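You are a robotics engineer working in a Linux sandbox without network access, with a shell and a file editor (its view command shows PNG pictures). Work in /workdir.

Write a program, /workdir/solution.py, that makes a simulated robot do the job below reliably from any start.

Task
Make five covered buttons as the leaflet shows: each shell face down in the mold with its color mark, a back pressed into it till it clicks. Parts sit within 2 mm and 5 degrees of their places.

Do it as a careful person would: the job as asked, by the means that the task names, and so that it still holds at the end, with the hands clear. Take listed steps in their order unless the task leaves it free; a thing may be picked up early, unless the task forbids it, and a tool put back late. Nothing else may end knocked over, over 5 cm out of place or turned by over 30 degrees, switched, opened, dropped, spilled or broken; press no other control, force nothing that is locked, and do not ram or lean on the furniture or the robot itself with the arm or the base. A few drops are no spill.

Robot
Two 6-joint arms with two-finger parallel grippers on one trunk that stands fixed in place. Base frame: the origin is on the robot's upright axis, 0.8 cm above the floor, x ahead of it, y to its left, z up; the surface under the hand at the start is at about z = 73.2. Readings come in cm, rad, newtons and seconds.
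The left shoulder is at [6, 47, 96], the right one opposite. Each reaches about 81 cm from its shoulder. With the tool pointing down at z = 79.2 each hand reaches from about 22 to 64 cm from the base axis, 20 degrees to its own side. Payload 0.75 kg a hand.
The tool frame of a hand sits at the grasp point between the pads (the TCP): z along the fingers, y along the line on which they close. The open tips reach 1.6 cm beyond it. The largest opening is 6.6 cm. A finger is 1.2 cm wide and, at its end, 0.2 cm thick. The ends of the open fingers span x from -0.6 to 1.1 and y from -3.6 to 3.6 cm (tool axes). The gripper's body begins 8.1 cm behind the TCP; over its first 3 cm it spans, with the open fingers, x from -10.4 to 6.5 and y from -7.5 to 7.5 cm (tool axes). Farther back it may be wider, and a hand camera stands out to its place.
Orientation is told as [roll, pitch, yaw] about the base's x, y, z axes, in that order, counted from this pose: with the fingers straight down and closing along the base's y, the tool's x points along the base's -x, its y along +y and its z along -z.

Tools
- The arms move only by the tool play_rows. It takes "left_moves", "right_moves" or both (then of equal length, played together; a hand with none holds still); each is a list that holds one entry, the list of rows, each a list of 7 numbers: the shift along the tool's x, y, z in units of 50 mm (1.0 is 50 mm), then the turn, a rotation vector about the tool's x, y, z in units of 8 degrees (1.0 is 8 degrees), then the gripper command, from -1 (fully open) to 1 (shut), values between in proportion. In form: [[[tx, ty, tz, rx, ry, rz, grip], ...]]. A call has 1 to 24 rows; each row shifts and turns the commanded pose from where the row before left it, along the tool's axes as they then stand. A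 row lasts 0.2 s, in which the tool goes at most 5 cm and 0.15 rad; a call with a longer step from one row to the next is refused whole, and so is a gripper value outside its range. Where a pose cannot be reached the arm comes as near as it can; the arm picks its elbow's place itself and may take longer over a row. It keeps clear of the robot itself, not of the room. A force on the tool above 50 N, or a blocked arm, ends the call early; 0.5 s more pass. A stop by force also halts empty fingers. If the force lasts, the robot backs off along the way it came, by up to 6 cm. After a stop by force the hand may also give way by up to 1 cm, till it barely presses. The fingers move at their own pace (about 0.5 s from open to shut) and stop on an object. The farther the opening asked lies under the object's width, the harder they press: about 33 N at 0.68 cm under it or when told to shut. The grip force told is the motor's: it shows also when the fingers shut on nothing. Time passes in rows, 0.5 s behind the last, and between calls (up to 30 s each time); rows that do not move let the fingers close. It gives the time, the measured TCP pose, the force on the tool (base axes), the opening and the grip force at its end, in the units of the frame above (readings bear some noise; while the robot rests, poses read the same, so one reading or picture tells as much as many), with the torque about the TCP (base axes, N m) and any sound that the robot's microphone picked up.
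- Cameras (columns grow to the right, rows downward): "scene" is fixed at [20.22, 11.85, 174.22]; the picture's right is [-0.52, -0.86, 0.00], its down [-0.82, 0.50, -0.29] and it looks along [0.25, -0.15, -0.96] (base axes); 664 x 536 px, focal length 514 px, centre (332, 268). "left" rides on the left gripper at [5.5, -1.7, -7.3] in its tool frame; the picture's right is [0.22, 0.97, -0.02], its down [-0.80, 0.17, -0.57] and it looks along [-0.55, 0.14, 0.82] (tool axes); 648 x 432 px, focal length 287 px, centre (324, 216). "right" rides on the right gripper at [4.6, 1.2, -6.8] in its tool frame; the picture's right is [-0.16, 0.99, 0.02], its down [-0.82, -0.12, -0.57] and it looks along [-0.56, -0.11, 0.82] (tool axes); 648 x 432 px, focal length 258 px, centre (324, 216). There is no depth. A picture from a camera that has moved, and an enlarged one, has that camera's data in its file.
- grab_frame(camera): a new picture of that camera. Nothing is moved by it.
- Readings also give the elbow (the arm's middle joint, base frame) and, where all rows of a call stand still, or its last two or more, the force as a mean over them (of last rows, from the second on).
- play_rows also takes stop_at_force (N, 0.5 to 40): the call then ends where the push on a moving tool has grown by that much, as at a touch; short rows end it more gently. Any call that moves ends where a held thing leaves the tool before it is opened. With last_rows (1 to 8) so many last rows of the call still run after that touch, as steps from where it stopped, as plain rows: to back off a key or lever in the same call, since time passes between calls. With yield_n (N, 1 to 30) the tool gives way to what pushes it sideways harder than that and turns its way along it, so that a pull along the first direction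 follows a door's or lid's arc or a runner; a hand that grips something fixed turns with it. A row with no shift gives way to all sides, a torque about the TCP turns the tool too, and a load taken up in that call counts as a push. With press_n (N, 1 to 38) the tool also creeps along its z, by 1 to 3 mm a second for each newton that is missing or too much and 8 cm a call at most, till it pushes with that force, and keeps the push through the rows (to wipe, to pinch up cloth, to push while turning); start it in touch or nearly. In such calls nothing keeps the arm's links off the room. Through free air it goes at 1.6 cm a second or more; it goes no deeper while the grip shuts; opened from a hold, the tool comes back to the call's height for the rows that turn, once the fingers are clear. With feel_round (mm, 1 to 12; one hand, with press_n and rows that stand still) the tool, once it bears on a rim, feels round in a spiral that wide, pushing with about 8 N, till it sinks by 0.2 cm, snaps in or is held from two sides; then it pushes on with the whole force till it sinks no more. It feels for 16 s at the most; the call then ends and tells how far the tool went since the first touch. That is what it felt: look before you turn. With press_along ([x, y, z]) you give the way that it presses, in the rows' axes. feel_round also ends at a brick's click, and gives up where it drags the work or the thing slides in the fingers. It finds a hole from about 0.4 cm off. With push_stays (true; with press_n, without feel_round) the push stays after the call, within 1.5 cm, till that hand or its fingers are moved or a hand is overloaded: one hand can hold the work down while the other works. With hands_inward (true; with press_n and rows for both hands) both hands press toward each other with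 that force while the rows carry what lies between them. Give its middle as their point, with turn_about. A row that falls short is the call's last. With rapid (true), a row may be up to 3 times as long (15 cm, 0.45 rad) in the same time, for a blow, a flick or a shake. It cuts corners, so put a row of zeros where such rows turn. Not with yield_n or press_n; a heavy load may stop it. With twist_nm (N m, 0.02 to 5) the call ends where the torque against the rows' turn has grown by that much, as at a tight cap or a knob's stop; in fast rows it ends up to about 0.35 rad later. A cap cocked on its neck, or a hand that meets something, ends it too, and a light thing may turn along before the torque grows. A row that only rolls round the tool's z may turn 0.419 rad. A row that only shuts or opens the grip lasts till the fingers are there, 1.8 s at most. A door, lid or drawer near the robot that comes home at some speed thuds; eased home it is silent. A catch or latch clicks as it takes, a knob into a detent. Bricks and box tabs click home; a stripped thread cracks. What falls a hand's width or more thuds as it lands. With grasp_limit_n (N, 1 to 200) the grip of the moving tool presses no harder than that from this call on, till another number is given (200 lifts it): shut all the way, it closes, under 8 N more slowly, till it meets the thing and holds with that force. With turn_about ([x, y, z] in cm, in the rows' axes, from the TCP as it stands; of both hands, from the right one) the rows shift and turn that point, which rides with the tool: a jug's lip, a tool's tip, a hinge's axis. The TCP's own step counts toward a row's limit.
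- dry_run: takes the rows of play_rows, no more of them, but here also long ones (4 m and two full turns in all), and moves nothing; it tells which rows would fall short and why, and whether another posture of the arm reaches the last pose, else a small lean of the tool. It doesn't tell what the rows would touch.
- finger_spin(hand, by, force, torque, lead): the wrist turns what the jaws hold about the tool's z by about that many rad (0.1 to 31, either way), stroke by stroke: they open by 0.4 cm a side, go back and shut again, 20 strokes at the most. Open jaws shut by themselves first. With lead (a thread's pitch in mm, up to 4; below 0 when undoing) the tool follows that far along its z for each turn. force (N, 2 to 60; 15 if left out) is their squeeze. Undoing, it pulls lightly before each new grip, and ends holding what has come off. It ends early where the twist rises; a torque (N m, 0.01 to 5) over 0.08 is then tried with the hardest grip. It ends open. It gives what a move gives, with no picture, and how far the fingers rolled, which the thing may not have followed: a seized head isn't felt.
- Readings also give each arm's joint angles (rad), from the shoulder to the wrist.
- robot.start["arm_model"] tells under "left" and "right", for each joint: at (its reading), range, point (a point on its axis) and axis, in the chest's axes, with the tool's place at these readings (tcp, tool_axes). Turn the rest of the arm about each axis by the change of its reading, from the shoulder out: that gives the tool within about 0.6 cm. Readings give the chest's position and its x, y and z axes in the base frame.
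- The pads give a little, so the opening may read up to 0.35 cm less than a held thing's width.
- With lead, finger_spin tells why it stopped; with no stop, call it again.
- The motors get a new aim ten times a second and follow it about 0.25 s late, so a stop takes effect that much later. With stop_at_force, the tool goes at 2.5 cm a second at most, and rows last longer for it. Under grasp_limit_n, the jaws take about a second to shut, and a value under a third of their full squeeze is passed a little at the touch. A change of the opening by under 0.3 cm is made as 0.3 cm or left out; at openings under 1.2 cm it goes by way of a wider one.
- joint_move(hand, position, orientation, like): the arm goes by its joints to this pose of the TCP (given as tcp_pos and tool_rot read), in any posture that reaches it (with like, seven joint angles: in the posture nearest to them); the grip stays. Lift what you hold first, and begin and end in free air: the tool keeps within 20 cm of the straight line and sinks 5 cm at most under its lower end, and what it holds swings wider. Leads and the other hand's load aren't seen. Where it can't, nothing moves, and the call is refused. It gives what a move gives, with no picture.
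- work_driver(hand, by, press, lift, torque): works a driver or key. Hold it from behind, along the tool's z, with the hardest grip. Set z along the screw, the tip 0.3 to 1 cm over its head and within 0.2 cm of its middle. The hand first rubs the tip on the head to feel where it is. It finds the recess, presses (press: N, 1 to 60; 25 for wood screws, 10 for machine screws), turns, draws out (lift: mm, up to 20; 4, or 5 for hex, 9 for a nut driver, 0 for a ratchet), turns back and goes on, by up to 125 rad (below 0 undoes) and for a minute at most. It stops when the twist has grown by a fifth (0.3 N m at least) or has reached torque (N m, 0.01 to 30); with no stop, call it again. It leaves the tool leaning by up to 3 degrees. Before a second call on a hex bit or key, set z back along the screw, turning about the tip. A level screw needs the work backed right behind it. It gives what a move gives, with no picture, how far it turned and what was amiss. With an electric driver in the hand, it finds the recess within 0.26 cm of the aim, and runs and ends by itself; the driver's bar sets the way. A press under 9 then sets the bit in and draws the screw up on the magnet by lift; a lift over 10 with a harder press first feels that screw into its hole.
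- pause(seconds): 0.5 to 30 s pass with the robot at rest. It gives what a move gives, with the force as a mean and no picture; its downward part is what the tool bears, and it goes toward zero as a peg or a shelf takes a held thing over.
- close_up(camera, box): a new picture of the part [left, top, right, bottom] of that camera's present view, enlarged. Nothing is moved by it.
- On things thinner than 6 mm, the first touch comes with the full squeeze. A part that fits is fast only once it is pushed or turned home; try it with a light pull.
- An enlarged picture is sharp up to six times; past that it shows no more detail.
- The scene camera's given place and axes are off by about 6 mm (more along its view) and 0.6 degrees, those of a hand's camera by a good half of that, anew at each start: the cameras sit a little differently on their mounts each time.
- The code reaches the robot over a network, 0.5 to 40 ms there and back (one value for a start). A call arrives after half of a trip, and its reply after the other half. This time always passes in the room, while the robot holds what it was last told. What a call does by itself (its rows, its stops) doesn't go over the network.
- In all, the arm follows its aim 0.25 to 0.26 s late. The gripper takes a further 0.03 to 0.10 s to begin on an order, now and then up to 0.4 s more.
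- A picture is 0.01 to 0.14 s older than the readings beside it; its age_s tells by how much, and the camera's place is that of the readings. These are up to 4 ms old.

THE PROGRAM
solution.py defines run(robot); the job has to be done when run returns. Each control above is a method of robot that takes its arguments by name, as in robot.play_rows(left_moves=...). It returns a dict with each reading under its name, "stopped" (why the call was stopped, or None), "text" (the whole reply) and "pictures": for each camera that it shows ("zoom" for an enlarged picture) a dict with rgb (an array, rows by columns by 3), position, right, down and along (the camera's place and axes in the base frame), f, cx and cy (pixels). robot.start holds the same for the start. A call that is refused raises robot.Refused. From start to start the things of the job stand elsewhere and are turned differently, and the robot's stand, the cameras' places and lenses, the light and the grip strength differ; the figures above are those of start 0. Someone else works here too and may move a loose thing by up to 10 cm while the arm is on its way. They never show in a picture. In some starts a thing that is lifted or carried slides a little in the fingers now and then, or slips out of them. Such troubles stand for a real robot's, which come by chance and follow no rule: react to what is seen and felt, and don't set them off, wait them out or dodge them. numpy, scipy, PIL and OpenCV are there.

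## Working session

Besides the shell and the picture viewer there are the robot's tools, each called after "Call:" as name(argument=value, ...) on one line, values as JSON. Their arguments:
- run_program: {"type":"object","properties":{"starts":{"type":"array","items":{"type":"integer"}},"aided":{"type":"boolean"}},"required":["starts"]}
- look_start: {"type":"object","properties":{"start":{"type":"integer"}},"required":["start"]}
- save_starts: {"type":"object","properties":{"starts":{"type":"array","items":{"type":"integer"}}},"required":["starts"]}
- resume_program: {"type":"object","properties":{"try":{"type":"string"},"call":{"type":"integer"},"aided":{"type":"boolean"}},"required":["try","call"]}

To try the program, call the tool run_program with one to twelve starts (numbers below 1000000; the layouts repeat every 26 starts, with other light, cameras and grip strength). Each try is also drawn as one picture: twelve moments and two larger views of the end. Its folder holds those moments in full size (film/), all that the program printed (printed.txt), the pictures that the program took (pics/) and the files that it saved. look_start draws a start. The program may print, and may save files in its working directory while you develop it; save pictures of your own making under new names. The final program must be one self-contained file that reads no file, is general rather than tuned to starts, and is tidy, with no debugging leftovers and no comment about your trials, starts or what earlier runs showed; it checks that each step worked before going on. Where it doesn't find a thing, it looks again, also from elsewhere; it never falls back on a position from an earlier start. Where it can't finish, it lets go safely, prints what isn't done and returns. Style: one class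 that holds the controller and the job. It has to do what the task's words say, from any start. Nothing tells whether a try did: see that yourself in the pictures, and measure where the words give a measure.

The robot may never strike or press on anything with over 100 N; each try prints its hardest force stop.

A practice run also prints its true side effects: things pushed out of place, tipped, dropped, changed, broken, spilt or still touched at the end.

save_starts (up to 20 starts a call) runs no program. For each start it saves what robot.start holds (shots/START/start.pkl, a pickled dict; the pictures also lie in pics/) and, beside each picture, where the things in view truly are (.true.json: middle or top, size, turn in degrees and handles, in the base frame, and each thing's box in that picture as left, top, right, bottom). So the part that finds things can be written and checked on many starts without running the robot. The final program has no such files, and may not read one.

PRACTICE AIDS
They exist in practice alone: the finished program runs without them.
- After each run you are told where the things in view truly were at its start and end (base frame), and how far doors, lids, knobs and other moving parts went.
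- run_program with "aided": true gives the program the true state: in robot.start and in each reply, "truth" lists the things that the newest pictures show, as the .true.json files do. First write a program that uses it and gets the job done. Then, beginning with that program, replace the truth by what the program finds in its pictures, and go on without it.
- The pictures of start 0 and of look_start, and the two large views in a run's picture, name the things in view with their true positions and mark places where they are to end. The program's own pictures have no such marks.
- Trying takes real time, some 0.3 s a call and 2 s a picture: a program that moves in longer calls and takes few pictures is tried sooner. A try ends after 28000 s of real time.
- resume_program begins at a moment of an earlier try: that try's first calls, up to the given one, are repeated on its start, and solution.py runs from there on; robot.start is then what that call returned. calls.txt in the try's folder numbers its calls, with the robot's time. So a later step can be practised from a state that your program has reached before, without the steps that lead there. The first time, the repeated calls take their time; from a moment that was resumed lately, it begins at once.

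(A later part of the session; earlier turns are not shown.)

```bash
cd /workdir && wc -l src/*.py && cat src/00_head.py src/01_const.py src/10_math.py src/12_shapes.py src/15_init.py src/20_arm.py
```

```text
   15 src/00_head.py
   30 src/01_const.py
   94 src/10_math.py
   75 src/12_shapes.py
    7 src/15_init.py
  203 src/20_arm.py
  153 src/30_mat.py
  137 src/40_fit.py
  219 src/45_search.py
  136 src/50_plan.py
  274 src/60_job.py
 1343 total
"""Makes five covered buttons: shells into their molds, backs pressed into the shells.

Lengths are in cm and poses are 4 x 4 matrices. The world frame is the ruled cutting mat: z = 0 on
the mat, x and y along its lines. Every hand picture is registered to these lines, which keeps both
arms calibrated. The "hand" frame has the tool's axes and lies between the very tips of the fingers.
"""
from collections import Counter
from itertools import combinations, product
from types import SimpleNamespace as Record

import cv2
import numpy as np
from scipy import ndimage
from scipy.spatial.transform import Rotation

# The mat
CELL, MAT_HEIGHT = 2.54, 74.0

# The robot
JOINTS = [0, 1, 3, 4, 5, 6]                 # the third of the seven readings is a fixed joint
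FINE_JOINTS = [1, 3, 4]                     # shoulder and wrist make the last millimetres
LAG_RISING = np.array([.003, .007, .006, .003, .006, .005])         # command minus angle, by friction
LAG_FALLING = np.array([-.003, -.023, -.005, -.003, -.008, -.005])
STIFFNESS = np.array([270, 270, 270, 70, 70, 70]) * 100.0           # N cm / rad
OPEN, TIP_BEYOND_TCP = 6.6, 1.6
TRUNK_FRONT = 18                            # a wrist stays ahead of this
DOWN = np.diag([-1.0, 1, -1, 1])
UP = np.array([0, 0, 1.0])

# The things at scale 1. Each has its origin in the middle of its rim's top; a back's x runs along its shank.
SHELL_RADIUS = {"small": 1.45, "medium": 1.9, "large": 2.4}
MOLDS = [("small", 11.2), ("medium", 6.2), ("large", 0.0), ("medium", -6.2), ("small", -11.2)]
MOLD_TOP, MOLD_DEPTH, MOLD_WALL, SHELL_HEIGHT, SHELL_DEPTH, DISC_HEIGHT = 2.9, 0.7, 0.456, 1.1, 0.35, 0.3
SHANK = np.array([1.3, 0.5, 1.0])
MARK = np.array([-4.15, 0, -0.7])           # a colour mark, from its mold
BLOCK_MIDDLE, BLOCK_HALF = np.array([-0.9, 0, -0.7]), np.array([4.5, 14.05])

# Working
CLEAR_HEIGHT = 6.6                          # the fingertips cross the table this high
PARK = (26, 35)
TRAY = (-3, 26)                             # ahead of and beside the block: where parts are looked for first
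VIEWPOINTS = [(11, 27, 0), (2, 31, -80), (-4, 22, 0), (-4, 4, -30), (8, 5, -70), (3, 35, 70), (-15, 15, -20),
              (19, 30, 0)]                  # and where else, with the camera's yaw
DETOUR, END_GRIP, ASKEW = 4, 25, 40         # planning costs: a stop on the mat, a shank held by its ends, or not in line
SURE = 0.5                                  # the share of its edges by which a part is known


class Mishap(Exception):
    """A step did not work out."""


def norm(v):
    return np.linalg.norm(v, axis=-1)


def unit(v):
    return v / (norm(v)[..., None] + 1e-12)


def pose(shift=(0, 0, 0), turn=(0, 0, 0)):
    """The pose with this position and rotation vector."""
    T = np.eye(4)
    T[:3, :3], T[:3, 3] = cv2.Rodrigues(np.array(turn, float))[0], shift
    return T


def turn_of(T):
    return Rotation.from_matrix(T[:3, :3]).as_rotvec()


def spin(angle):
    return pose(turn=(0, 0, angle))


def inverse(T):
    return np.linalg.inv(T)


def apply(T, points):
    return np.asarray(points) @ T[:3, :3].T + T[:3, 3]


def nudged(T, step):
    """T shifted by step[:3] and turned about its own origin by step[3:], both in the outer axes."""
    moved = pose(turn=step[3:]) @ T
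    moved[:3, 3] = T[:3, 3] + step[:3]
    return moved


def gap(A, B):
    """The step that nudges A into B."""
    return np.r_[B[:3, 3] - A[:3, 3], turn_of(B[:3, :3] @ A[:3, :3].T)]


def apart(A, B):
    """The level distance between two poses."""
    return norm(A[:2, 3] - B[:2, 3])


def best_of(scored):
    return max(scored, key=lambda entry: entry[1])


def raised(T, height):
    return pose(UP * height) @ T


def drawn_back(hand, length):
    """The hand drawn up between the planes of its fingers."""
    return pose(length * unit(UP - hand[2, 1] * hand[:3, 1])) @ hand


def tilt_of(T):
    return np.arccos(np.clip(T[2, 2], -1, 1))


def yaw_of(T):
    return np.arctan2(T[1, 0], T[0, 0])


def angle_about(axis, a, b):
    return np.arctan2((np.cross(a, b) * axis).sum(axis=-1), (a * b).sum(axis=-1))


def project(view, points):
    local = apply(inverse(view.pose), points)
    return view.centre + view.f * local[..., :2] / np.maximum(local[..., 2:], 0.1)


def along_sight(view, T, height):
    """An upright pose at this height that is seen in the same place as T."""
    eye = view.pose[:3, 3]
    return pose(eye + (T[:3, 3] - eye) * (height - eye[2]) / (T[2, 3] - eye[2]))


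def robust_step(jacobian, residual, weight, width, damping=1e-6):
    """One Gauss-Newton step that disregards residuals far beyond the width."""
    weighted = jacobian.T * (weight / (1 + (residual / width) ** 2) ** 2)
    return -np.linalg.solve(weighted @ jacobian + damping * np.eye(len(weighted)), weighted @ residual)


# A shape is an array of edge samples, each a point, the edge's direction and a face that shows the edge.

def ring(radius, height, outward=0):
    angle = np.linspace(0, 2 * np.pi, 48, endpoint=False)
    radial = np.stack([np.cos(angle), np.sin(angle), 0 * angle], axis=1)
    return np.stack([radius * radial + height * UP, np.cross(UP, radial), outward * radial + UP * (not outward)], axis=1)


def line(a, b, face, count=8):
    points = np.linspace(a, b, count + 2)[1:-1]
    return np.stack(np.broadcast_arrays(points, unit(np.subtract(b, a)), face), axis=1)


def placed(shape, T=np.eye(4), scale=1.0):
    shape = shape @ T[:3, :3].T
    shape[:, 0] = shape[:, 0] * scale + T[:3, 3]
    return shape


def mold_rings(radius):
    return np.vstack([ring(radius + MOLD_WALL, -0.03), ring(radius + 0.178, 0), ring(radius + 0.058, -0.12)])


def shell_rings(radius):
    return np.vstack([ring(radius, -0.07), ring(radius - 0.16, 0), ring(radius - 0.26, -0.1),
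                      ring(radius - 0.26, -SHELL_DEPTH, -1)])


def back_rings(radius):
    return np.vstack([ring(radius, -0.05), ring(radius - 0.05, 0), ring(radius - 0.205, 0), ring(0.8, 0),
                      ring(radius, -0.215, 1)])


def pleats_shape(radius):
    """The wavy edge of the cloth that is tucked into a shell."""
    angle = (np.arange(26)[:, None] + [-0.2, -0.07, 0.07, 0.2]).reshape(-1, 1) * np.pi / 13
    radial = np.hstack([np.cos(angle), np.sin(angle), 0 * angle])
    share = 0.62 + 0.04 * np.sin(13 * angle)
    run = unit(share * np.cross(UP, radial) + 0.52 * np.cos(13 * angle) * radial)
    return np.stack(np.broadcast_arrays(radius * share * radial - SHELL_DEPTH * UP, run, UP), axis=1)


def shank_shape():
    x, y, z = SHANK * (0.5, 0.5, 1)
    edges = []
    for a, b in product((-1, 1), repeat=2):
        edges += [line((a * x, b * y, 0), (a * x, b * y, z - 0.2), face) for face in ((a, 0, 0), (0, b, 0))]
        edges += [line((0, b * y, z), (a * (x - 0.2), b * y, z), UP), line((0, b * y, 0), (a * x, b * y, 0), (0, b, 0), 4)]
    return np.vstack(edges)


def finger_corners(side, width, length):
    """A fingertip's corners, indexed by tip or root, inner or outer face, far or camera's side."""
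    tip = np.array([[(x, side * (width / 2 + y), 0) for x in (-0.5, 0.5)] for y in (0, 0.14)])
    taper = np.array([[(x, side * y, -1) for x in (-0.37, 0.19)] for y in (0.1, 0.44)])
    return np.stack([tip, tip + length * taper])


def fingers_shape(width):
    edges = []
    for side in (-1, 1):
        tip, root = finger_corners(side, width, 1.2)
        edges += [line(a, b, -UP) for a, b in ((tip[0, 0], tip[0, 1]), (tip[0, 0], root[0, 0]), (tip[1, 1], root[1, 1]))]
    return np.vstack(edges)


SPINS = np.array([spin(k * np.pi / 12) for k in range(24)])
LEANS = [np.eye(4)] + [pose(turn=(tilt * np.cos(way), tilt * np.sin(way), 0))
                       for tilt, count in ((0.3, 6), (0.55, 12), (0.75, 14), (0.93, 16))
                       for way in np.arange(count) * 2 * np.pi / count]


class ButtonMaker:
    def __init__(self, robot):
        self.robot, self.reading, self.clicked = robot, robot.start, False
        self.random, self.scale = np.random.default_rng(0), 1.0
        self.base, self.arms, self.block, self.home, self.pulls = None, [], None, None, 0
        self.molds = [Record(size=size, along=along, mark=None, shell=None, back=None) for size, along in MOLDS]
        self.mishaps = 0
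        self.loose, self.bad_spots, self.disturbed, self.last_seen = [], [], False, None

    # ------------------------------------------------------------------ arms

    def make_arm(self, name):
        start = self.robot.start
        model, chest = start["arm_model"][name], np.array(start["chest position"])
        arm = Record(name=name, side=1 if name == "left" else -1, opening=OPEN, load=None, parked=False,
                     zero=np.array(model["at"])[JOINTS], limits=np.array(model["range"])[JOINTS],
                     points=np.array(model["point"])[JOINTS] + chest, axes=unit(np.array(model["axis"])[JOINTS]),
                     tool=pose(model["tcp"] + chest, turn_of(np.array(model["tool_axes"]).T)))
        view = self.as_view(start["pictures"][name])
        arm.mount, arm.half_view = inverse(arm.tool) @ view.pose, np.arctan(view.centre[1] / view.f)
        arm.eye = pose((0, 0, -TIP_BEYOND_TCP)) @ arm.mount
        # What the readings miss: joint offsets, a shift of the stand, a shift and turn of the camera.
        arm.error = np.zeros(15)
        arm.doubt = np.diag([.04, .02, .02, .07, .05, .05] + [3, 3, 1.2] + [.3] * 3 + [.008] * 3) ** 2
        arm.seen_at = arm.zero
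        self.adopt_reading(arm)
        return arm

    def other(self, arm):
        return self.arms[arm is self.arms[0]]

    @staticmethod
    def forward(arm, q):
        """The tool's pose as the robot reckons it, and its Jacobian."""
        T, axes, points = np.eye(4), np.empty((6, 3)), np.empty((6, 3))
        for i in range(6):
            axes[i], points[i] = T[:3, :3] @ arm.axes[i], apply(T, arm.points[i])
            T = T @ pose(turn=arm.axes[i] * (q[i] - arm.zero[i]))
            T[:3, 3] = points[i] - T[:3, :3] @ arm.points[i]
        T = T @ arm.tool
        return T, np.vstack([np.cross(axes, T[:3, 3] - points).T, axes.T])

    def true_forward(self, arm, q):
        """The hand's calibrated pose on the mat, and its Jacobian."""
        tool, J = self.forward(arm, q + arm.error[:6])
        tool = pose(arm.error[6:9]) @ self.base @ tool
        hand = tool @ nudged(arm.mount, arm.error[9:]) @ inverse(arm.eye)
        shifts, turns = self.base[:3, :3] @ J[:3], self.base[:3, :3] @ J[3:]
        return hand, np.vstack([shifts + np.cross(turns.T, hand[:3, 3] - tool[:3, 3]).T, turns])

    @staticmethod
    def solve(forward, arm, goal, q):
        """Joint angles near q for the goal, and by how much they miss it."""
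        scale = np.array([1, 1, 1, 20, 20, 20.0])
        for _ in range(25):
            T, J = forward(arm, q)
            miss, J = gap(T, goal) * scale, J * scale[:, None]
            if norm(miss) < 1e-3:
                break
            step = np.linalg.solve(J.T @ J + (0.01 + norm(miss)) * np.eye(6), J.T @ miss)
            q = q + step / max(1, np.abs(step).max() / 0.4)
        return q, norm(miss)

    def read_tool(self, arm):
        turn = Rotation.from_euler("xyz", self.reading[arm.name + "_tool_rot"]).as_rotvec()
        return pose(self.reading[arm.name + "_tcp_pos"], turn) @ DOWN

    def joints(self, arm, tool=None):
        """The joint angles, refined by the finer reading of the tool's pose."""
        rough = np.array(self.reading[arm.name + "_joint angles"])[JOINTS]
        return self.solve(self.forward, arm, self.read_tool(arm) if tool is None else tool, rough)[0]

    def hand(self, arm):
        return self.true_forward(arm, self.joints(arm))[0]

    def width(self, arm):
        return self.reading[arm.name + "_gripper_width"]

    def adopt_reading(self, arm):
        arm.sent, arm.aim = self.read_tool(arm), self.joints(arm)

    @staticmethod
    def angles(arm, tools):
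        """The angles between the links, with the elbow up, for any array of tool poses."""
        upper, fore, hand = norm(np.diff(np.vstack([arm.points[[1, 2, 4]], arm.tool[:3, 3]]), axis=0))
        closing, pointing, tcp = np.moveaxis(tools[..., :3, 1:], -1, 0)
        out = tcp - hand * pointing - arm.points[1]
        span, bearing = norm(out), np.arctan2(out[..., 1], out[..., 0])
        slope = np.arcsin(out[..., 2] / span)
        rise, fall = (np.arccos(np.clip((a * a + span * span - b * b) / (2 * a * span), -1, 1))
                      for a, b in ((upper, fore), (fore, upper)))
        ahead = unit(out * (1, 1, 0))
        forearm = ahead * np.cos(slope - fall)[..., None] + UP * np.sin(slope - fall)[..., None]
        hinge = unit(np.cross(forearm, pointing))
        return np.stack([-arm.side * bearing, -slope - rise, rise + fall,
                         -arm.side * angle_about(forearm, np.cross(UP, ahead), hinge),
                         angle_about(hinge, forearm, pointing),
                         -arm.side * angle_about(pointing, hinge, closing)], axis=-1)

    def postures(self, arm, hands):
        """Joint angles for any array of hand poses, and by how much they stay within their ranges."""
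        tools = inverse(pose(arm.error[6:9]) @ self.base) @ hands @ arm.eye @ inverse(nudged(arm.mount, arm.error[9:]))
        angles = self.angles(arm, tools) - arm.error[:6]
        q = angles + arm.zero - self.angles(arm, arm.tool)
        room = np.minimum(q - arm.limits[:, 0], arm.limits[:, 1] - q).min(axis=-1)
        return q, np.minimum.reduce([room, angles[..., 2] - 0.2, q[..., 4] - 0.25])

    def play(self, arm, aims, rest=1):
        """Sends the arm through these commanded joint angles, a row each. False if it was stopped."""
        way = [arm.aim]
        for aim in list(aims) + [aims[-1]] * rest:
            step = gap(self.forward(arm, way[-1])[0], self.forward(arm, aim)[0])
            way.extend(np.linspace(way[-1], aim, int(max(norm(step[:3]) / 4.7, norm(step[3:]) / 0.141)) + 2)[1:])
        for first in range(1, len(way), 24):
            rows = []
            for arm.aim in way[first:first + 24]:
                tool = self.forward(arm, arm.aim)[0]
                step, arm.sent = inverse(arm.sent) @ tool, tool
                row = np.r_[step[:3, 3] / 5, turn_of(step) / np.radians(8), 1 - 2 * arm.opening / OPEN]
                rows.append(np.round(row, 7).tolist())
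            self.reading = self.robot.play_rows(**{arm.name + "_moves": [rows]})
            self.clicked |= any(sound in self.reading["text"].partition("heard")[2] for sound in ("snap", "click"))
            if self.reading["stopped"]:
                self.adopt_reading(arm)
                return False
            if "out of reach" in self.reading["text"]:
                self.renew_command(arm)
                return False
        return True

    def renew_command(self, arm):
        """Commands a known pose, a little above the hand, after rows have fallen short."""
        try:
            tool = raised(self.read_tool(arm), 1)
            self.reading = self.robot.joint_move(hand=arm.name, position=tool[:3, 3].tolist(),
                                                 orientation=list(self.reading[arm.name + "_tool_rot"]),
                                                 like=list(self.reading[arm.name + "_joint angles"]))
            arm.sent, arm.aim = tool, self.joints(arm, tool)
        except self.robot.Refused:
            self.adopt_reading(arm)

    def glide(self, arm, aim, pace=3.5, rest=1):
        """Takes the command along a straight line to the aim, by pace cm a row at most."""
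        begin, end = arm.sent[:3, 3], self.forward(arm, aim)[0][:3, 3]
        count = int(norm(end - begin) / pace) + 1
        while True:
            shares = np.linspace(0, 1, count + 1)[:, None]
            seeds = arm.aim + shares * (aim - arm.aim)
            tools = [self.forward(arm, q)[0] for q in seeds]
            widest = max(norm(gap(a, b)[3:]) for a, b in zip(tools, tools[1:]))
            if widest < 0.14:
                break
            count = int(count * widest / 0.14) + 1
        for tool, share in zip(tools, shares):
            tool[:3, 3] = begin + share * (end - begin)
        way = [self.solve(self.forward, arm, tool, q) + (q,) for tool, q in zip(tools[1:-1], seeds[1:-1])]
        straight = all(miss < 0.05 for _, miss, _ in way)
        return self.play(arm, [exact if straight else q for exact, _, q in way] + [aim], rest)

    def level_way(self, arm, begin, end, pace=3.5):
        """Joint angles, a row each, for a straight way on which the hand turns about the vertical; or None."""
        turn = yaw_of(end @ inverse(begin))
        lean = gap(spin(turn) @ begin, end)[3:]
        shift = end[:3, 3] - begin[:3, 3]
        for turn in (turn, turn - np.copysign(2 * np.pi, turn)):
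            count = int(max(norm(shift) / pace, (abs(turn) + norm(lean)) / 0.11)) + 1
            hands = [pose(begin[:3, 3] + share * shift) @ spin((share - 1) * turn) @ pose(turn=(share - 1) * lean)
                     @ pose(turn=turn_of(end)) for share in np.linspace(0, 1, count + 1)]
            q, room = self.postures(arm, np.array(hands))
            if room[1:].min() > -0.03 and np.abs(np.diff(q, axis=0)).max() < 0.5:
                return q[1:]
        return None

    def move(self, arm, hand, pace=3.5, rest=1):
        """Moves the hand to a pose, leading each joint by its friction."""
        goal, room = self.postures(arm, hand)
        if room < -0.12:
            raise Mishap(f"the {arm.name} arm cannot reach that far")
        goal, now = self.solve(self.true_forward, arm, hand, goal)[0], self.joints(arm)
        aim = goal + np.clip(arm.aim - now + 4 * (goal - now), LAG_FALLING, LAG_RISING)
        way = self.level_way(arm, self.true_forward(arm, now)[0], hand, pace)
        if way is None or len(way) < 3:
            arrived = self.glide(arm, aim, pace, rest)
        else:
            arrived = self.play(arm, way + np.linspace(arm.aim - now, aim - way[-1], len(way) + 1)[1:], rest)
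        if not arrived:
            raise Mishap(f"the {arm.name} arm was stopped: {self.reading['stopped']}")

    def settle(self, arm, hand, sideways, vertical, tries=10):
        """Brings the fingertips the last millimetres to a pose, asking less with each try. False if it fails."""
        for count in range(tries + 1):
            q = self.joints(arm)
            now, J = self.true_forward(arm, q)
            miss = hand[:3, 3] - now[:3, 3]
            near = max(norm(miss[:2]) / sideways, abs(miss[2]) / vertical) < 1 + count / 8
            if near or count == tries:
                return near
            step = np.zeros(6)
            step[FINE_JOINTS] = 0.8 * np.linalg.solve(J[:3, FINE_JOINTS], miss)
            if abs(step[1] * J[2, 1]) < vertical / 2:
                step[1] = 0
            else:
                lead = arm.aim[1] - q[1]
                taken_up = max(lead, LAG_RISING[1] - .004) if step[1] > 0 else min(lead, LAG_FALLING[1] + .004)
                step[1] += taken_up - lead
            if not self.glide(arm, arm.aim + step, 0.6, rest=0):
                return False

    def grip(self, arm, opening, rows=2):
        arm.opening = float(np.clip(opening, 0, OPEN))
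        return self.play(arm, [arm.aim], rows - 1)
```

```bash
cd /workdir && cat src/60_job.py; cat dev/full.py dev/build.sh
```

```text
    # ------------------------------------------------------------------ handling

    def station(self, arm, x, y, z, yaw=0, pitch=0):
        """A hand pose on the arm's own side of the table."""
        return (self.base @ pose((x, arm.side * y, MAT_HEIGHT + z)) @ spin(arm.side * np.radians(yaw))
                @ pose(turn=(0, -np.radians(pitch), 0)) @ DOWN)

    def park(self, arm):
        if not arm.parked:
            self.cross(arm, self.station(arm, *PARK, 14, -45) if not arm.load else self.station(arm, *PARK, CLEAR_HEIGHT + 1, -45))
            arm.parked = True

    def cross(self, arm, hand, near=1.5):
        """Takes the hand to a pose; unless that is near, up clear of the things, across and down."""
        now = self.hand(arm)
        if apart(now, hand) > near or norm(gap(now, hand)[3:]) > 0.3:
            for height in (CLEAR_HEIGHT, CLEAR_HEIGHT + 3):
                begin, end = (raised(T, max(0, height - T[2, 3])) for T in (now, hand))
                if self.level_way(arm, begin, end) is not None:
                    break
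            if begin[2, 3] > now[2, 3] + 0.4:
                self.move(arm, begin, rest=0)
            if end[2, 3] > hand[2, 3]:
                self.move(arm, end, rest=0)
        self.move(arm, hand)

    def travel(self, arm, hand):
        """Gets the other arm out of the way and takes the hand to a pose."""
        self.park(self.other(arm))
        arm.parked = False
        self.cross(arm, hand)

    def calibrate_hands(self):
        for arm in self.arms:
            self.look(arm)
        for arm in self.arms[::-1]:
            views = []
            for where in [(32, 20, 24, 0, -10), (40, 25, 15, 30, 10), (38, 30, 20, -70, -20), (28, 12, 14, -45, 0), (26, 20, 10, 0, 0)]:
                self.travel(arm, self.station(arm, *where))
                views.append(self.look(arm))
                if len(views) > 3 and self.calibrate_fingers(arm, views + [self.zoom(arm, views[-1], self.hand(arm)[:3, 3], 4)]) > SURE:
                    break
            else:
                raise Mishap(f"the {arm.name} camera does not show its fingers")

    def unlist(self, part):
        self.loose = [other for other in self.loose if other is not part]

    def lost(self, part, how):
        self.unlist(part)
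        self.disturbed, self.last_seen = True, part.pose
        return Mishap(f"a {part.size} {part.kind} {how}")

    def watch(self, arm, hand, part):
        """Renews the pose of a part from above a hand pose."""
        arm.opening = OPEN
        self.travel(arm, self.lookout(arm, hand, part))
        found = self.sight(arm, self.look(arm), part, 1.5)
        if found is None and self.face(arm, pose(part.pose[:3, 3]) @ spin(self.random.uniform(-1, 1)), 18):
            found = self.sight(arm, self.look(arm), part, 3)
        if found is None:
            raise self.lost(part, "is not where it was")
        part.pose = found if tilt_of(found) > 0.06 else pose(found[:3, 3]) @ spin(yaw_of(found))

    def take(self, part, mold):
        """Picks up a part that is meant for a mold. Gives the plan by which it is held."""
        plan = self.route(part, mold)
        for _ in range(4):
            arm, expected = plan.arm, part.pose
            self.watch(arm, part.pose @ plan.before, part)
            change, hand = gap(expected, part.pose), part.pose @ plan.before
            if norm(change[:3]) < 1 and norm(change[3:]) < 0.25 and self.strain(arm, hand, 0.02) < np.inf:
                break
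            plan = self.route(part, mold)
        else:
            raise Mishap(f"a {part.size} {part.kind} does not show clearly")
        arm.opening = min(plan.width + 1.2, OPEN)
        self.cross(arm, drawn_back(hand, 1.3), 3.5)
        self.look(arm)
        if self.settle(arm, drawn_back(hand, 1.0), 0.12, 0.25) and self.settle(arm, hand, 0.1, 0.08):
            offset = apply(inverse(hand), self.hand(arm)[:3, 3]) * (1, 0, 1)
            self.grip(arm, 0, 3)
            if abs(self.width(arm) + 0.1 - plan.width) < 0.22:
                arm.load = Record(part=part, planned=plan.after, held=plan.after @ pose(offset), width=plan.width,
                                  worst=np.inf if plan.rest else plan.cost + ASKEW / 2)
                return plan
        self.let_go(arm, max(plan.width, self.width(arm) - 0.5))
        raise Mishap(f"the fingers missed a {part.size} {part.kind}")

    def check_load(self, arm):
        part = arm.load.part
        part.pose = self.hand(arm) @ inverse(arm.load.held)
        if self.width(arm) < 0.2:
            arm.load, arm.opening = None, OPEN
            raise self.lost(part, "slipped out of the fingers")

    def measure_load(self, arm, wide):
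        """Renews how the part sits in the fingers, between which it may have slid or swung."""
        self.check_load(arm)
        load = arm.load
        swings = [pose(turn=angle * load.held[:3, 1]) for angle in (0, -0.2, 0.2, -0.4, 0.4, -0.6, 0.6, -0.8, 0.8)]
        found = self.sight(arm, wide, load.part, 0.9, swings, [0] if load.part.kind == "back" else None)
        if found is not None:
            load.held = inverse(found) @ self.hand(arm)

    def let_go(self, arm, width):
        self.grip(arm, width + 1.2)
        arm.load, hand = None, self.hand(arm)
        self.move(arm, drawn_back(hand, 1.6 + 3 * abs(hand[2, 1])), rest=0)
        arm.opening = OPEN

    def set_down(self, arm, goal):
        """Puts the held part on the mat."""
        part = arm.load.part
        self.travel(arm, raised(self.release_pose(arm, goal), 2.5))
        self.measure_load(arm, self.look(arm))
        hand = self.release_pose(arm, goal)
        self.travel(arm, raised(hand, 0.6))
        self.settle(arm, raised(hand, 0.08), 0.5, 0.08, 4)
        self.check_load(arm)
        self.let_go(arm, arm.load.width)
        self.watch(arm, hand, part)
        if tilt_of(part.pose) > 0.15:
            self.bad_spots.append(part.pose)

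    def unload(self, arm, mold):
        """Puts down a part that is still held after a mishap."""
        self.measure_load(arm, self.look(arm))
        arm.load.worst = np.inf
        for spot in self.spots(arm.load.part):
            goal = self.rest_goal(arm.load.part, mold, spot)
            try:
                self.release_pose(arm, goal)
            except Mishap:
                continue
            return self.set_down(arm, goal)
        self.drop_off(arm)

    def drop_off(self, arm):
        """Lowers the held part onto the mat however it sits in the fingers."""
        part = arm.load.part
        hand = self.spots(part)[0] @ pose(turn=turn_of(self.station(arm, 0, 0, 0, -60, 10)))
        sits = hand @ inverse(arm.load.held)
        hand = raised(hand, -min(placed(shape, sits)[:, 0, 2].min() for shape in (part.shape, ring(0.7 * part.radius, -part.foot))))
        self.travel(arm, raised(hand, 0.8 - min(hand[2, 3], 0)))
        self.settle(arm, raised(hand, 0.1), 0.5, 0.1, 3)
        self.check_load(arm)
        self.let_go(arm, self.width(arm))
        raise self.lost(part, "had to be put down askew")

    def bring_over(self, arm, mold):
        """Carries the held part to just over its seat. Gives the hand pose at which it is seated."""
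        part = arm.load.part
        for _ in range(4):
            expected = self.release_pose(arm, self.seat_goal(mold, part.kind))
            part.pose = self.seat(mold, part.kind)
            self.travel(arm, self.lookout(arm, expected, part))
            self.check_load(arm)
            view = self.track_block(arm, mold)
            if view is None:
                self.refind_block()
                continue
            self.measure_load(arm, view)
            hand = self.release_pose(arm, self.seat_goal(mold, part.kind))
            if apart(hand, expected) < 1.2 and norm(gap(hand, expected)[3:]) < 0.3:
                self.move(arm, raised(hand, 1.2))
                self.look(arm)
                return hand
        raise Mishap("the mold does not show clearly")

    def seat_shell(self, arm, mold):
        """Lowers the held shell into the mold, as far as the fingers can follow. Gives the hand's pose."""
        hand = self.bring_over(arm, mold)
        lowest = hand[2, 3] - 0.5 * abs(hand[2, 0])
        self.settle(arm, raised(hand, 0.8), 0.08, 0.2)
        self.settle(arm, raised(hand, max(0.12, MOLD_TOP * self.scale + 0.08 - lowest)), 0.2, 0.08, 4)
        self.check_load(arm)
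        return hand

    def press_back(self, arm, mold):
        """Presses the held back into the mold's shell until it clicks. Gives the hand's pose."""
        hand = self.bring_over(arm, mold)
        self.clicked = False
        for _ in range(3):
            self.settle(arm, raised(hand, 0.6), 0.05, 0.15)
            self.settle(arm, raised(hand, 0.25), 0.1, 0.08, 2)
            self.check_load(arm)
            eased = arm.aim
            push = -self.true_forward(arm, self.joints(arm))[1][2] / STIFFNESS
            self.play(arm, [eased + 3 * push, eased + 5 * push])
            miss = gap(hand, self.hand(arm))
            if self.clicked or miss[2] < (0.45 if norm(miss[:2]) < 0.12 else 0.22):
                for force in range(8, 66, 4):
                    heard = self.clicked
                    if not self.play(arm, [eased + force * push]) or heard or self.reading[arm.name + "_contact_force"][2] > 37:
                        break
            self.glide(arm, eased, 1.0)
            if self.clicked:
                return hand
        raise Mishap("the back does not click")

    def install(self, arm, mold):
        """Puts the held part in its seat, lets go, and checks that it sits there."""
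        part = arm.load.part
        if part.kind == "shell":
            hand = self.seat_shell(arm, mold)
        else:
            hand, mold.back = self.press_back(arm, mold), part
            self.unlist(part)
        part.pose = self.hand(arm) @ inverse(arm.load.held)
        self.let_go(arm, arm.load.width)
        self.watch(arm, hand, part)
        if not self.is_seated(part, mold):
            self.track_block(arm)
        if self.is_seated(part, mold):
            setattr(mold, part.kind, part)
            self.unlist(part)

    def is_seated(self, part, mold):
        miss = gap(self.seat(mold, part.kind), part.pose)
        return norm(miss[:2]) < 0.25 and abs(miss[2]) < 0.25 and tilt_of(part.pose) < 0.07

    # ------------------------------------------------------------------ the job

    def fetchable(self, mold, kind):
        """The loose part for a mold. Those of its kind whose place is not known are looked for first."""
        def suitable():
            return [part for part in self.loose if self.suits(part, mold, kind)]

        if self.last_seen is not None or not suitable():
            tray = self.home @ pose((TRAY[0], TRAY[1] * (1 if kind == "shell" else -1), 0))
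            for count, arm in enumerate(self.survey(self.arms, tray if self.last_seen is None else self.last_seen)):
                self.scan(arm, kind)
                if not self.missing(kind) or suitable() and count >= (2 if self.last_seen is None else 7):
                    break
            self.last_seen = None
        if not suitable():
            raise Mishap(f"a {mold.size} {kind} is not to be found")
        return min(suitable(), key=lambda part: apart(part.pose, self.block))

    def complete(self, mold, kind):
        """Brings the shell or the back into a mold, by as many moves as it takes."""
        part, self.mishaps = None, 0
        for _ in range(16):
            try:
                for arm in self.arms:
                    if arm.load:
                        self.unload(arm, mold)
                if not any(other is part for other in self.loose):
                    part = self.fetchable(mold, kind)
                plan = self.take(part, mold)
                if plan.rest:
                    self.set_down(plan.arm, plan.rest)
                else:
                    self.install(plan.arm, mold)
            except Mishap as mishap:
                self.mishaps += 1
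                print("Trying again:", mishap)
            if getattr(mold, kind):
                return
        raise Mishap(f"a {mold.size} {kind} does not get to its seat")

    def work(self):
        self.base = self.find_mat()
        self.arms = [self.make_arm("left"), self.make_arm("right")]
        self.calibrate_hands()
        self.find_block()
        for size, kind in product(SHELL_RADIUS, ("shell", "back")):
            for mold in self.molds:
                if mold.size == size:
                    self.complete(mold, kind)
        for arm in self.arms:
            self.park(arm)
def print(*a): log('PRINT',*a)
def fmt(x):
    if isinstance(x,np.ndarray): return show(x) if x.shape==(4,4) else str(x) if x.size<7 else '#'
    if isinstance(x,Record):
        d=vars(x)
        if 'kind' in d: return x.size+' '+x.kind
        if 'side' in d: return x.name
        if 'along' in d: return f'mold{x.along}'
        if 'rgb' in d: return f'v{d.get("n")}'
        if 'before' in d: return f'plan({x.arm.name} {x.cost:.1f} w{x.width:.1f} pitch{np.degrees(np.arcsin(-x.after[2,0])):.0f} skew{np.degrees(norm(gap(x.before,x.after)[3:])):.0f} z{x.after[2,3]:.2f} rest={bool(d.get("rest"))})'
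        return '.'
    if callable(x): return ''
    if isinstance(x,(tuple,list)): return '('+' '.join(map(fmt,x))+')' if len(x)<5 else '*'
    return f'{x:.2f}' if isinstance(x,(float,np.floating)) else str(x)
class Full(Logged):
    st=None; steps=[]
    def near(b,part,T):
        c=[t for t in b.robot.truth or [] if 'button '+part.kind in t['name']]
        if not c or T is None: return ''
        t=min(c,key=lambda t:norm(apply(b.base,t['centre'])[:2]-T[:2,3])); return f"true {apply(b.base,t['centre'])[:2]} d{t['size'][0]} yaw {t['yaw']+np.degrees(yaw_of(b.base)):.0f} tilt {t['tilt']}"
    def recognise(b,view,part,T,within,doubt,leans,turns):
        r=super().recognise(view,part,T,within,doubt,leans,turns); b.views[view.n].setdefault('rec',[]).append((part.kind,part.size,T,within,doubt,len(leans),r,b.scale))
        log('    rec',fmt(view),fmt(part),len(leans),fmt(r),b.near(part,r[0]) if r[1]>.35 else ''); return r
    def colour(b,*a):
        r=super().colour(*a); log('    colour',r); return r
    def settle(b,arm,hand,*a):
        n=b.robot.n; b.st=[(b.joints(arm),arm.aim,gap(hand,b.hand(arm))[:3],b.true_forward(arm,b.joints(arm))[1][:3])]; b.steps.append((n,a,b.st)); r=super().settle(arm,hand,*a); b.st=None; log('    settle',b.robot.n,b.robot.n-n,gap(hand,b.hand(arm))[:3],'Fz',b.reading[arm.name+'_contact_force'][2]); return r
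    def grip(b,arm,*a):
        r=super().grip(arm,*a); log('    grip',b.robot.n,b.width(arm),b.reading[arm.name+'_gripper_force']); return r
    def measure_load(b,arm,*a):
        super().measure_load(arm,*a); g=gap(arm.load.planned,arm.load.held); log('    held',g[:3],np.degrees(g[3:]))
    def play(b,arm,*a,**k):
        r=super().play(arm,*a,**k)
        if b.st: b.st.append((b.joints(arm),arm.aim))
        if getattr(b,'goal',None) is not None and b.reading[arm.name+'_contact_force'][2]>5: log('      press',b.robot.n,gap(b.goal,b.hand(arm))[:3],b.reading[arm.name+'_contact_force'])
        return r
    def bring_over(b,*a):
        b.goal=None; b.goal=super().bring_over(*a); return b.goal
    def let_go(b,*a):
        b.goal=None; return super().let_go(*a)
    def install(b,arm,mold):
        p=arm.load.part; super().install(arm,mold); log('  SEATED',fmt(p),fmt(mold),show(inverse(b.seat(mold,p.kind))@p.pose))
def wrap(name,pre):
    def f(b,*a,**k):
        if pre: log(f'{name} n={b.robot.n} t={b.reading["t"]:.0f} cpu={time.process_time():.0f}',*map(fmt,a))
        r=getattr(ButtonMaker,name)(b,*a,**k)
        if not pre: log('   ',name,b.robot.n,*[fmt(x) for x in a if not isinstance(x,np.ndarray)],'->',fmt(r))
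        return r
    setattr(Full,name,f)
for n in 'complete take set_down press_back seat_shell scan find_block refind_block pull_block'.split(): wrap(n,1)
for n in 'route fit_block spot_block calibrate_fingers'.split(): wrap(n,0)
def run(robot):
    b=Full(robot)
    try: b.work()
    except Exception: log(traceback.format_exc())
    log('END',f'{b.scale:.4f}',[t['size'] for t in robot.start.get('truth') or [] if t['name']=='mold block'],[(bool(m.shell),bool(m.back)) for m in b.molds]); b.dump(); pickle.dump(b.steps,open('steps.pkl','wb'))
cd /workdir; cat src/*.py dev/tail.py $1 > solution.py; python3 -m py_compile solution.py
```

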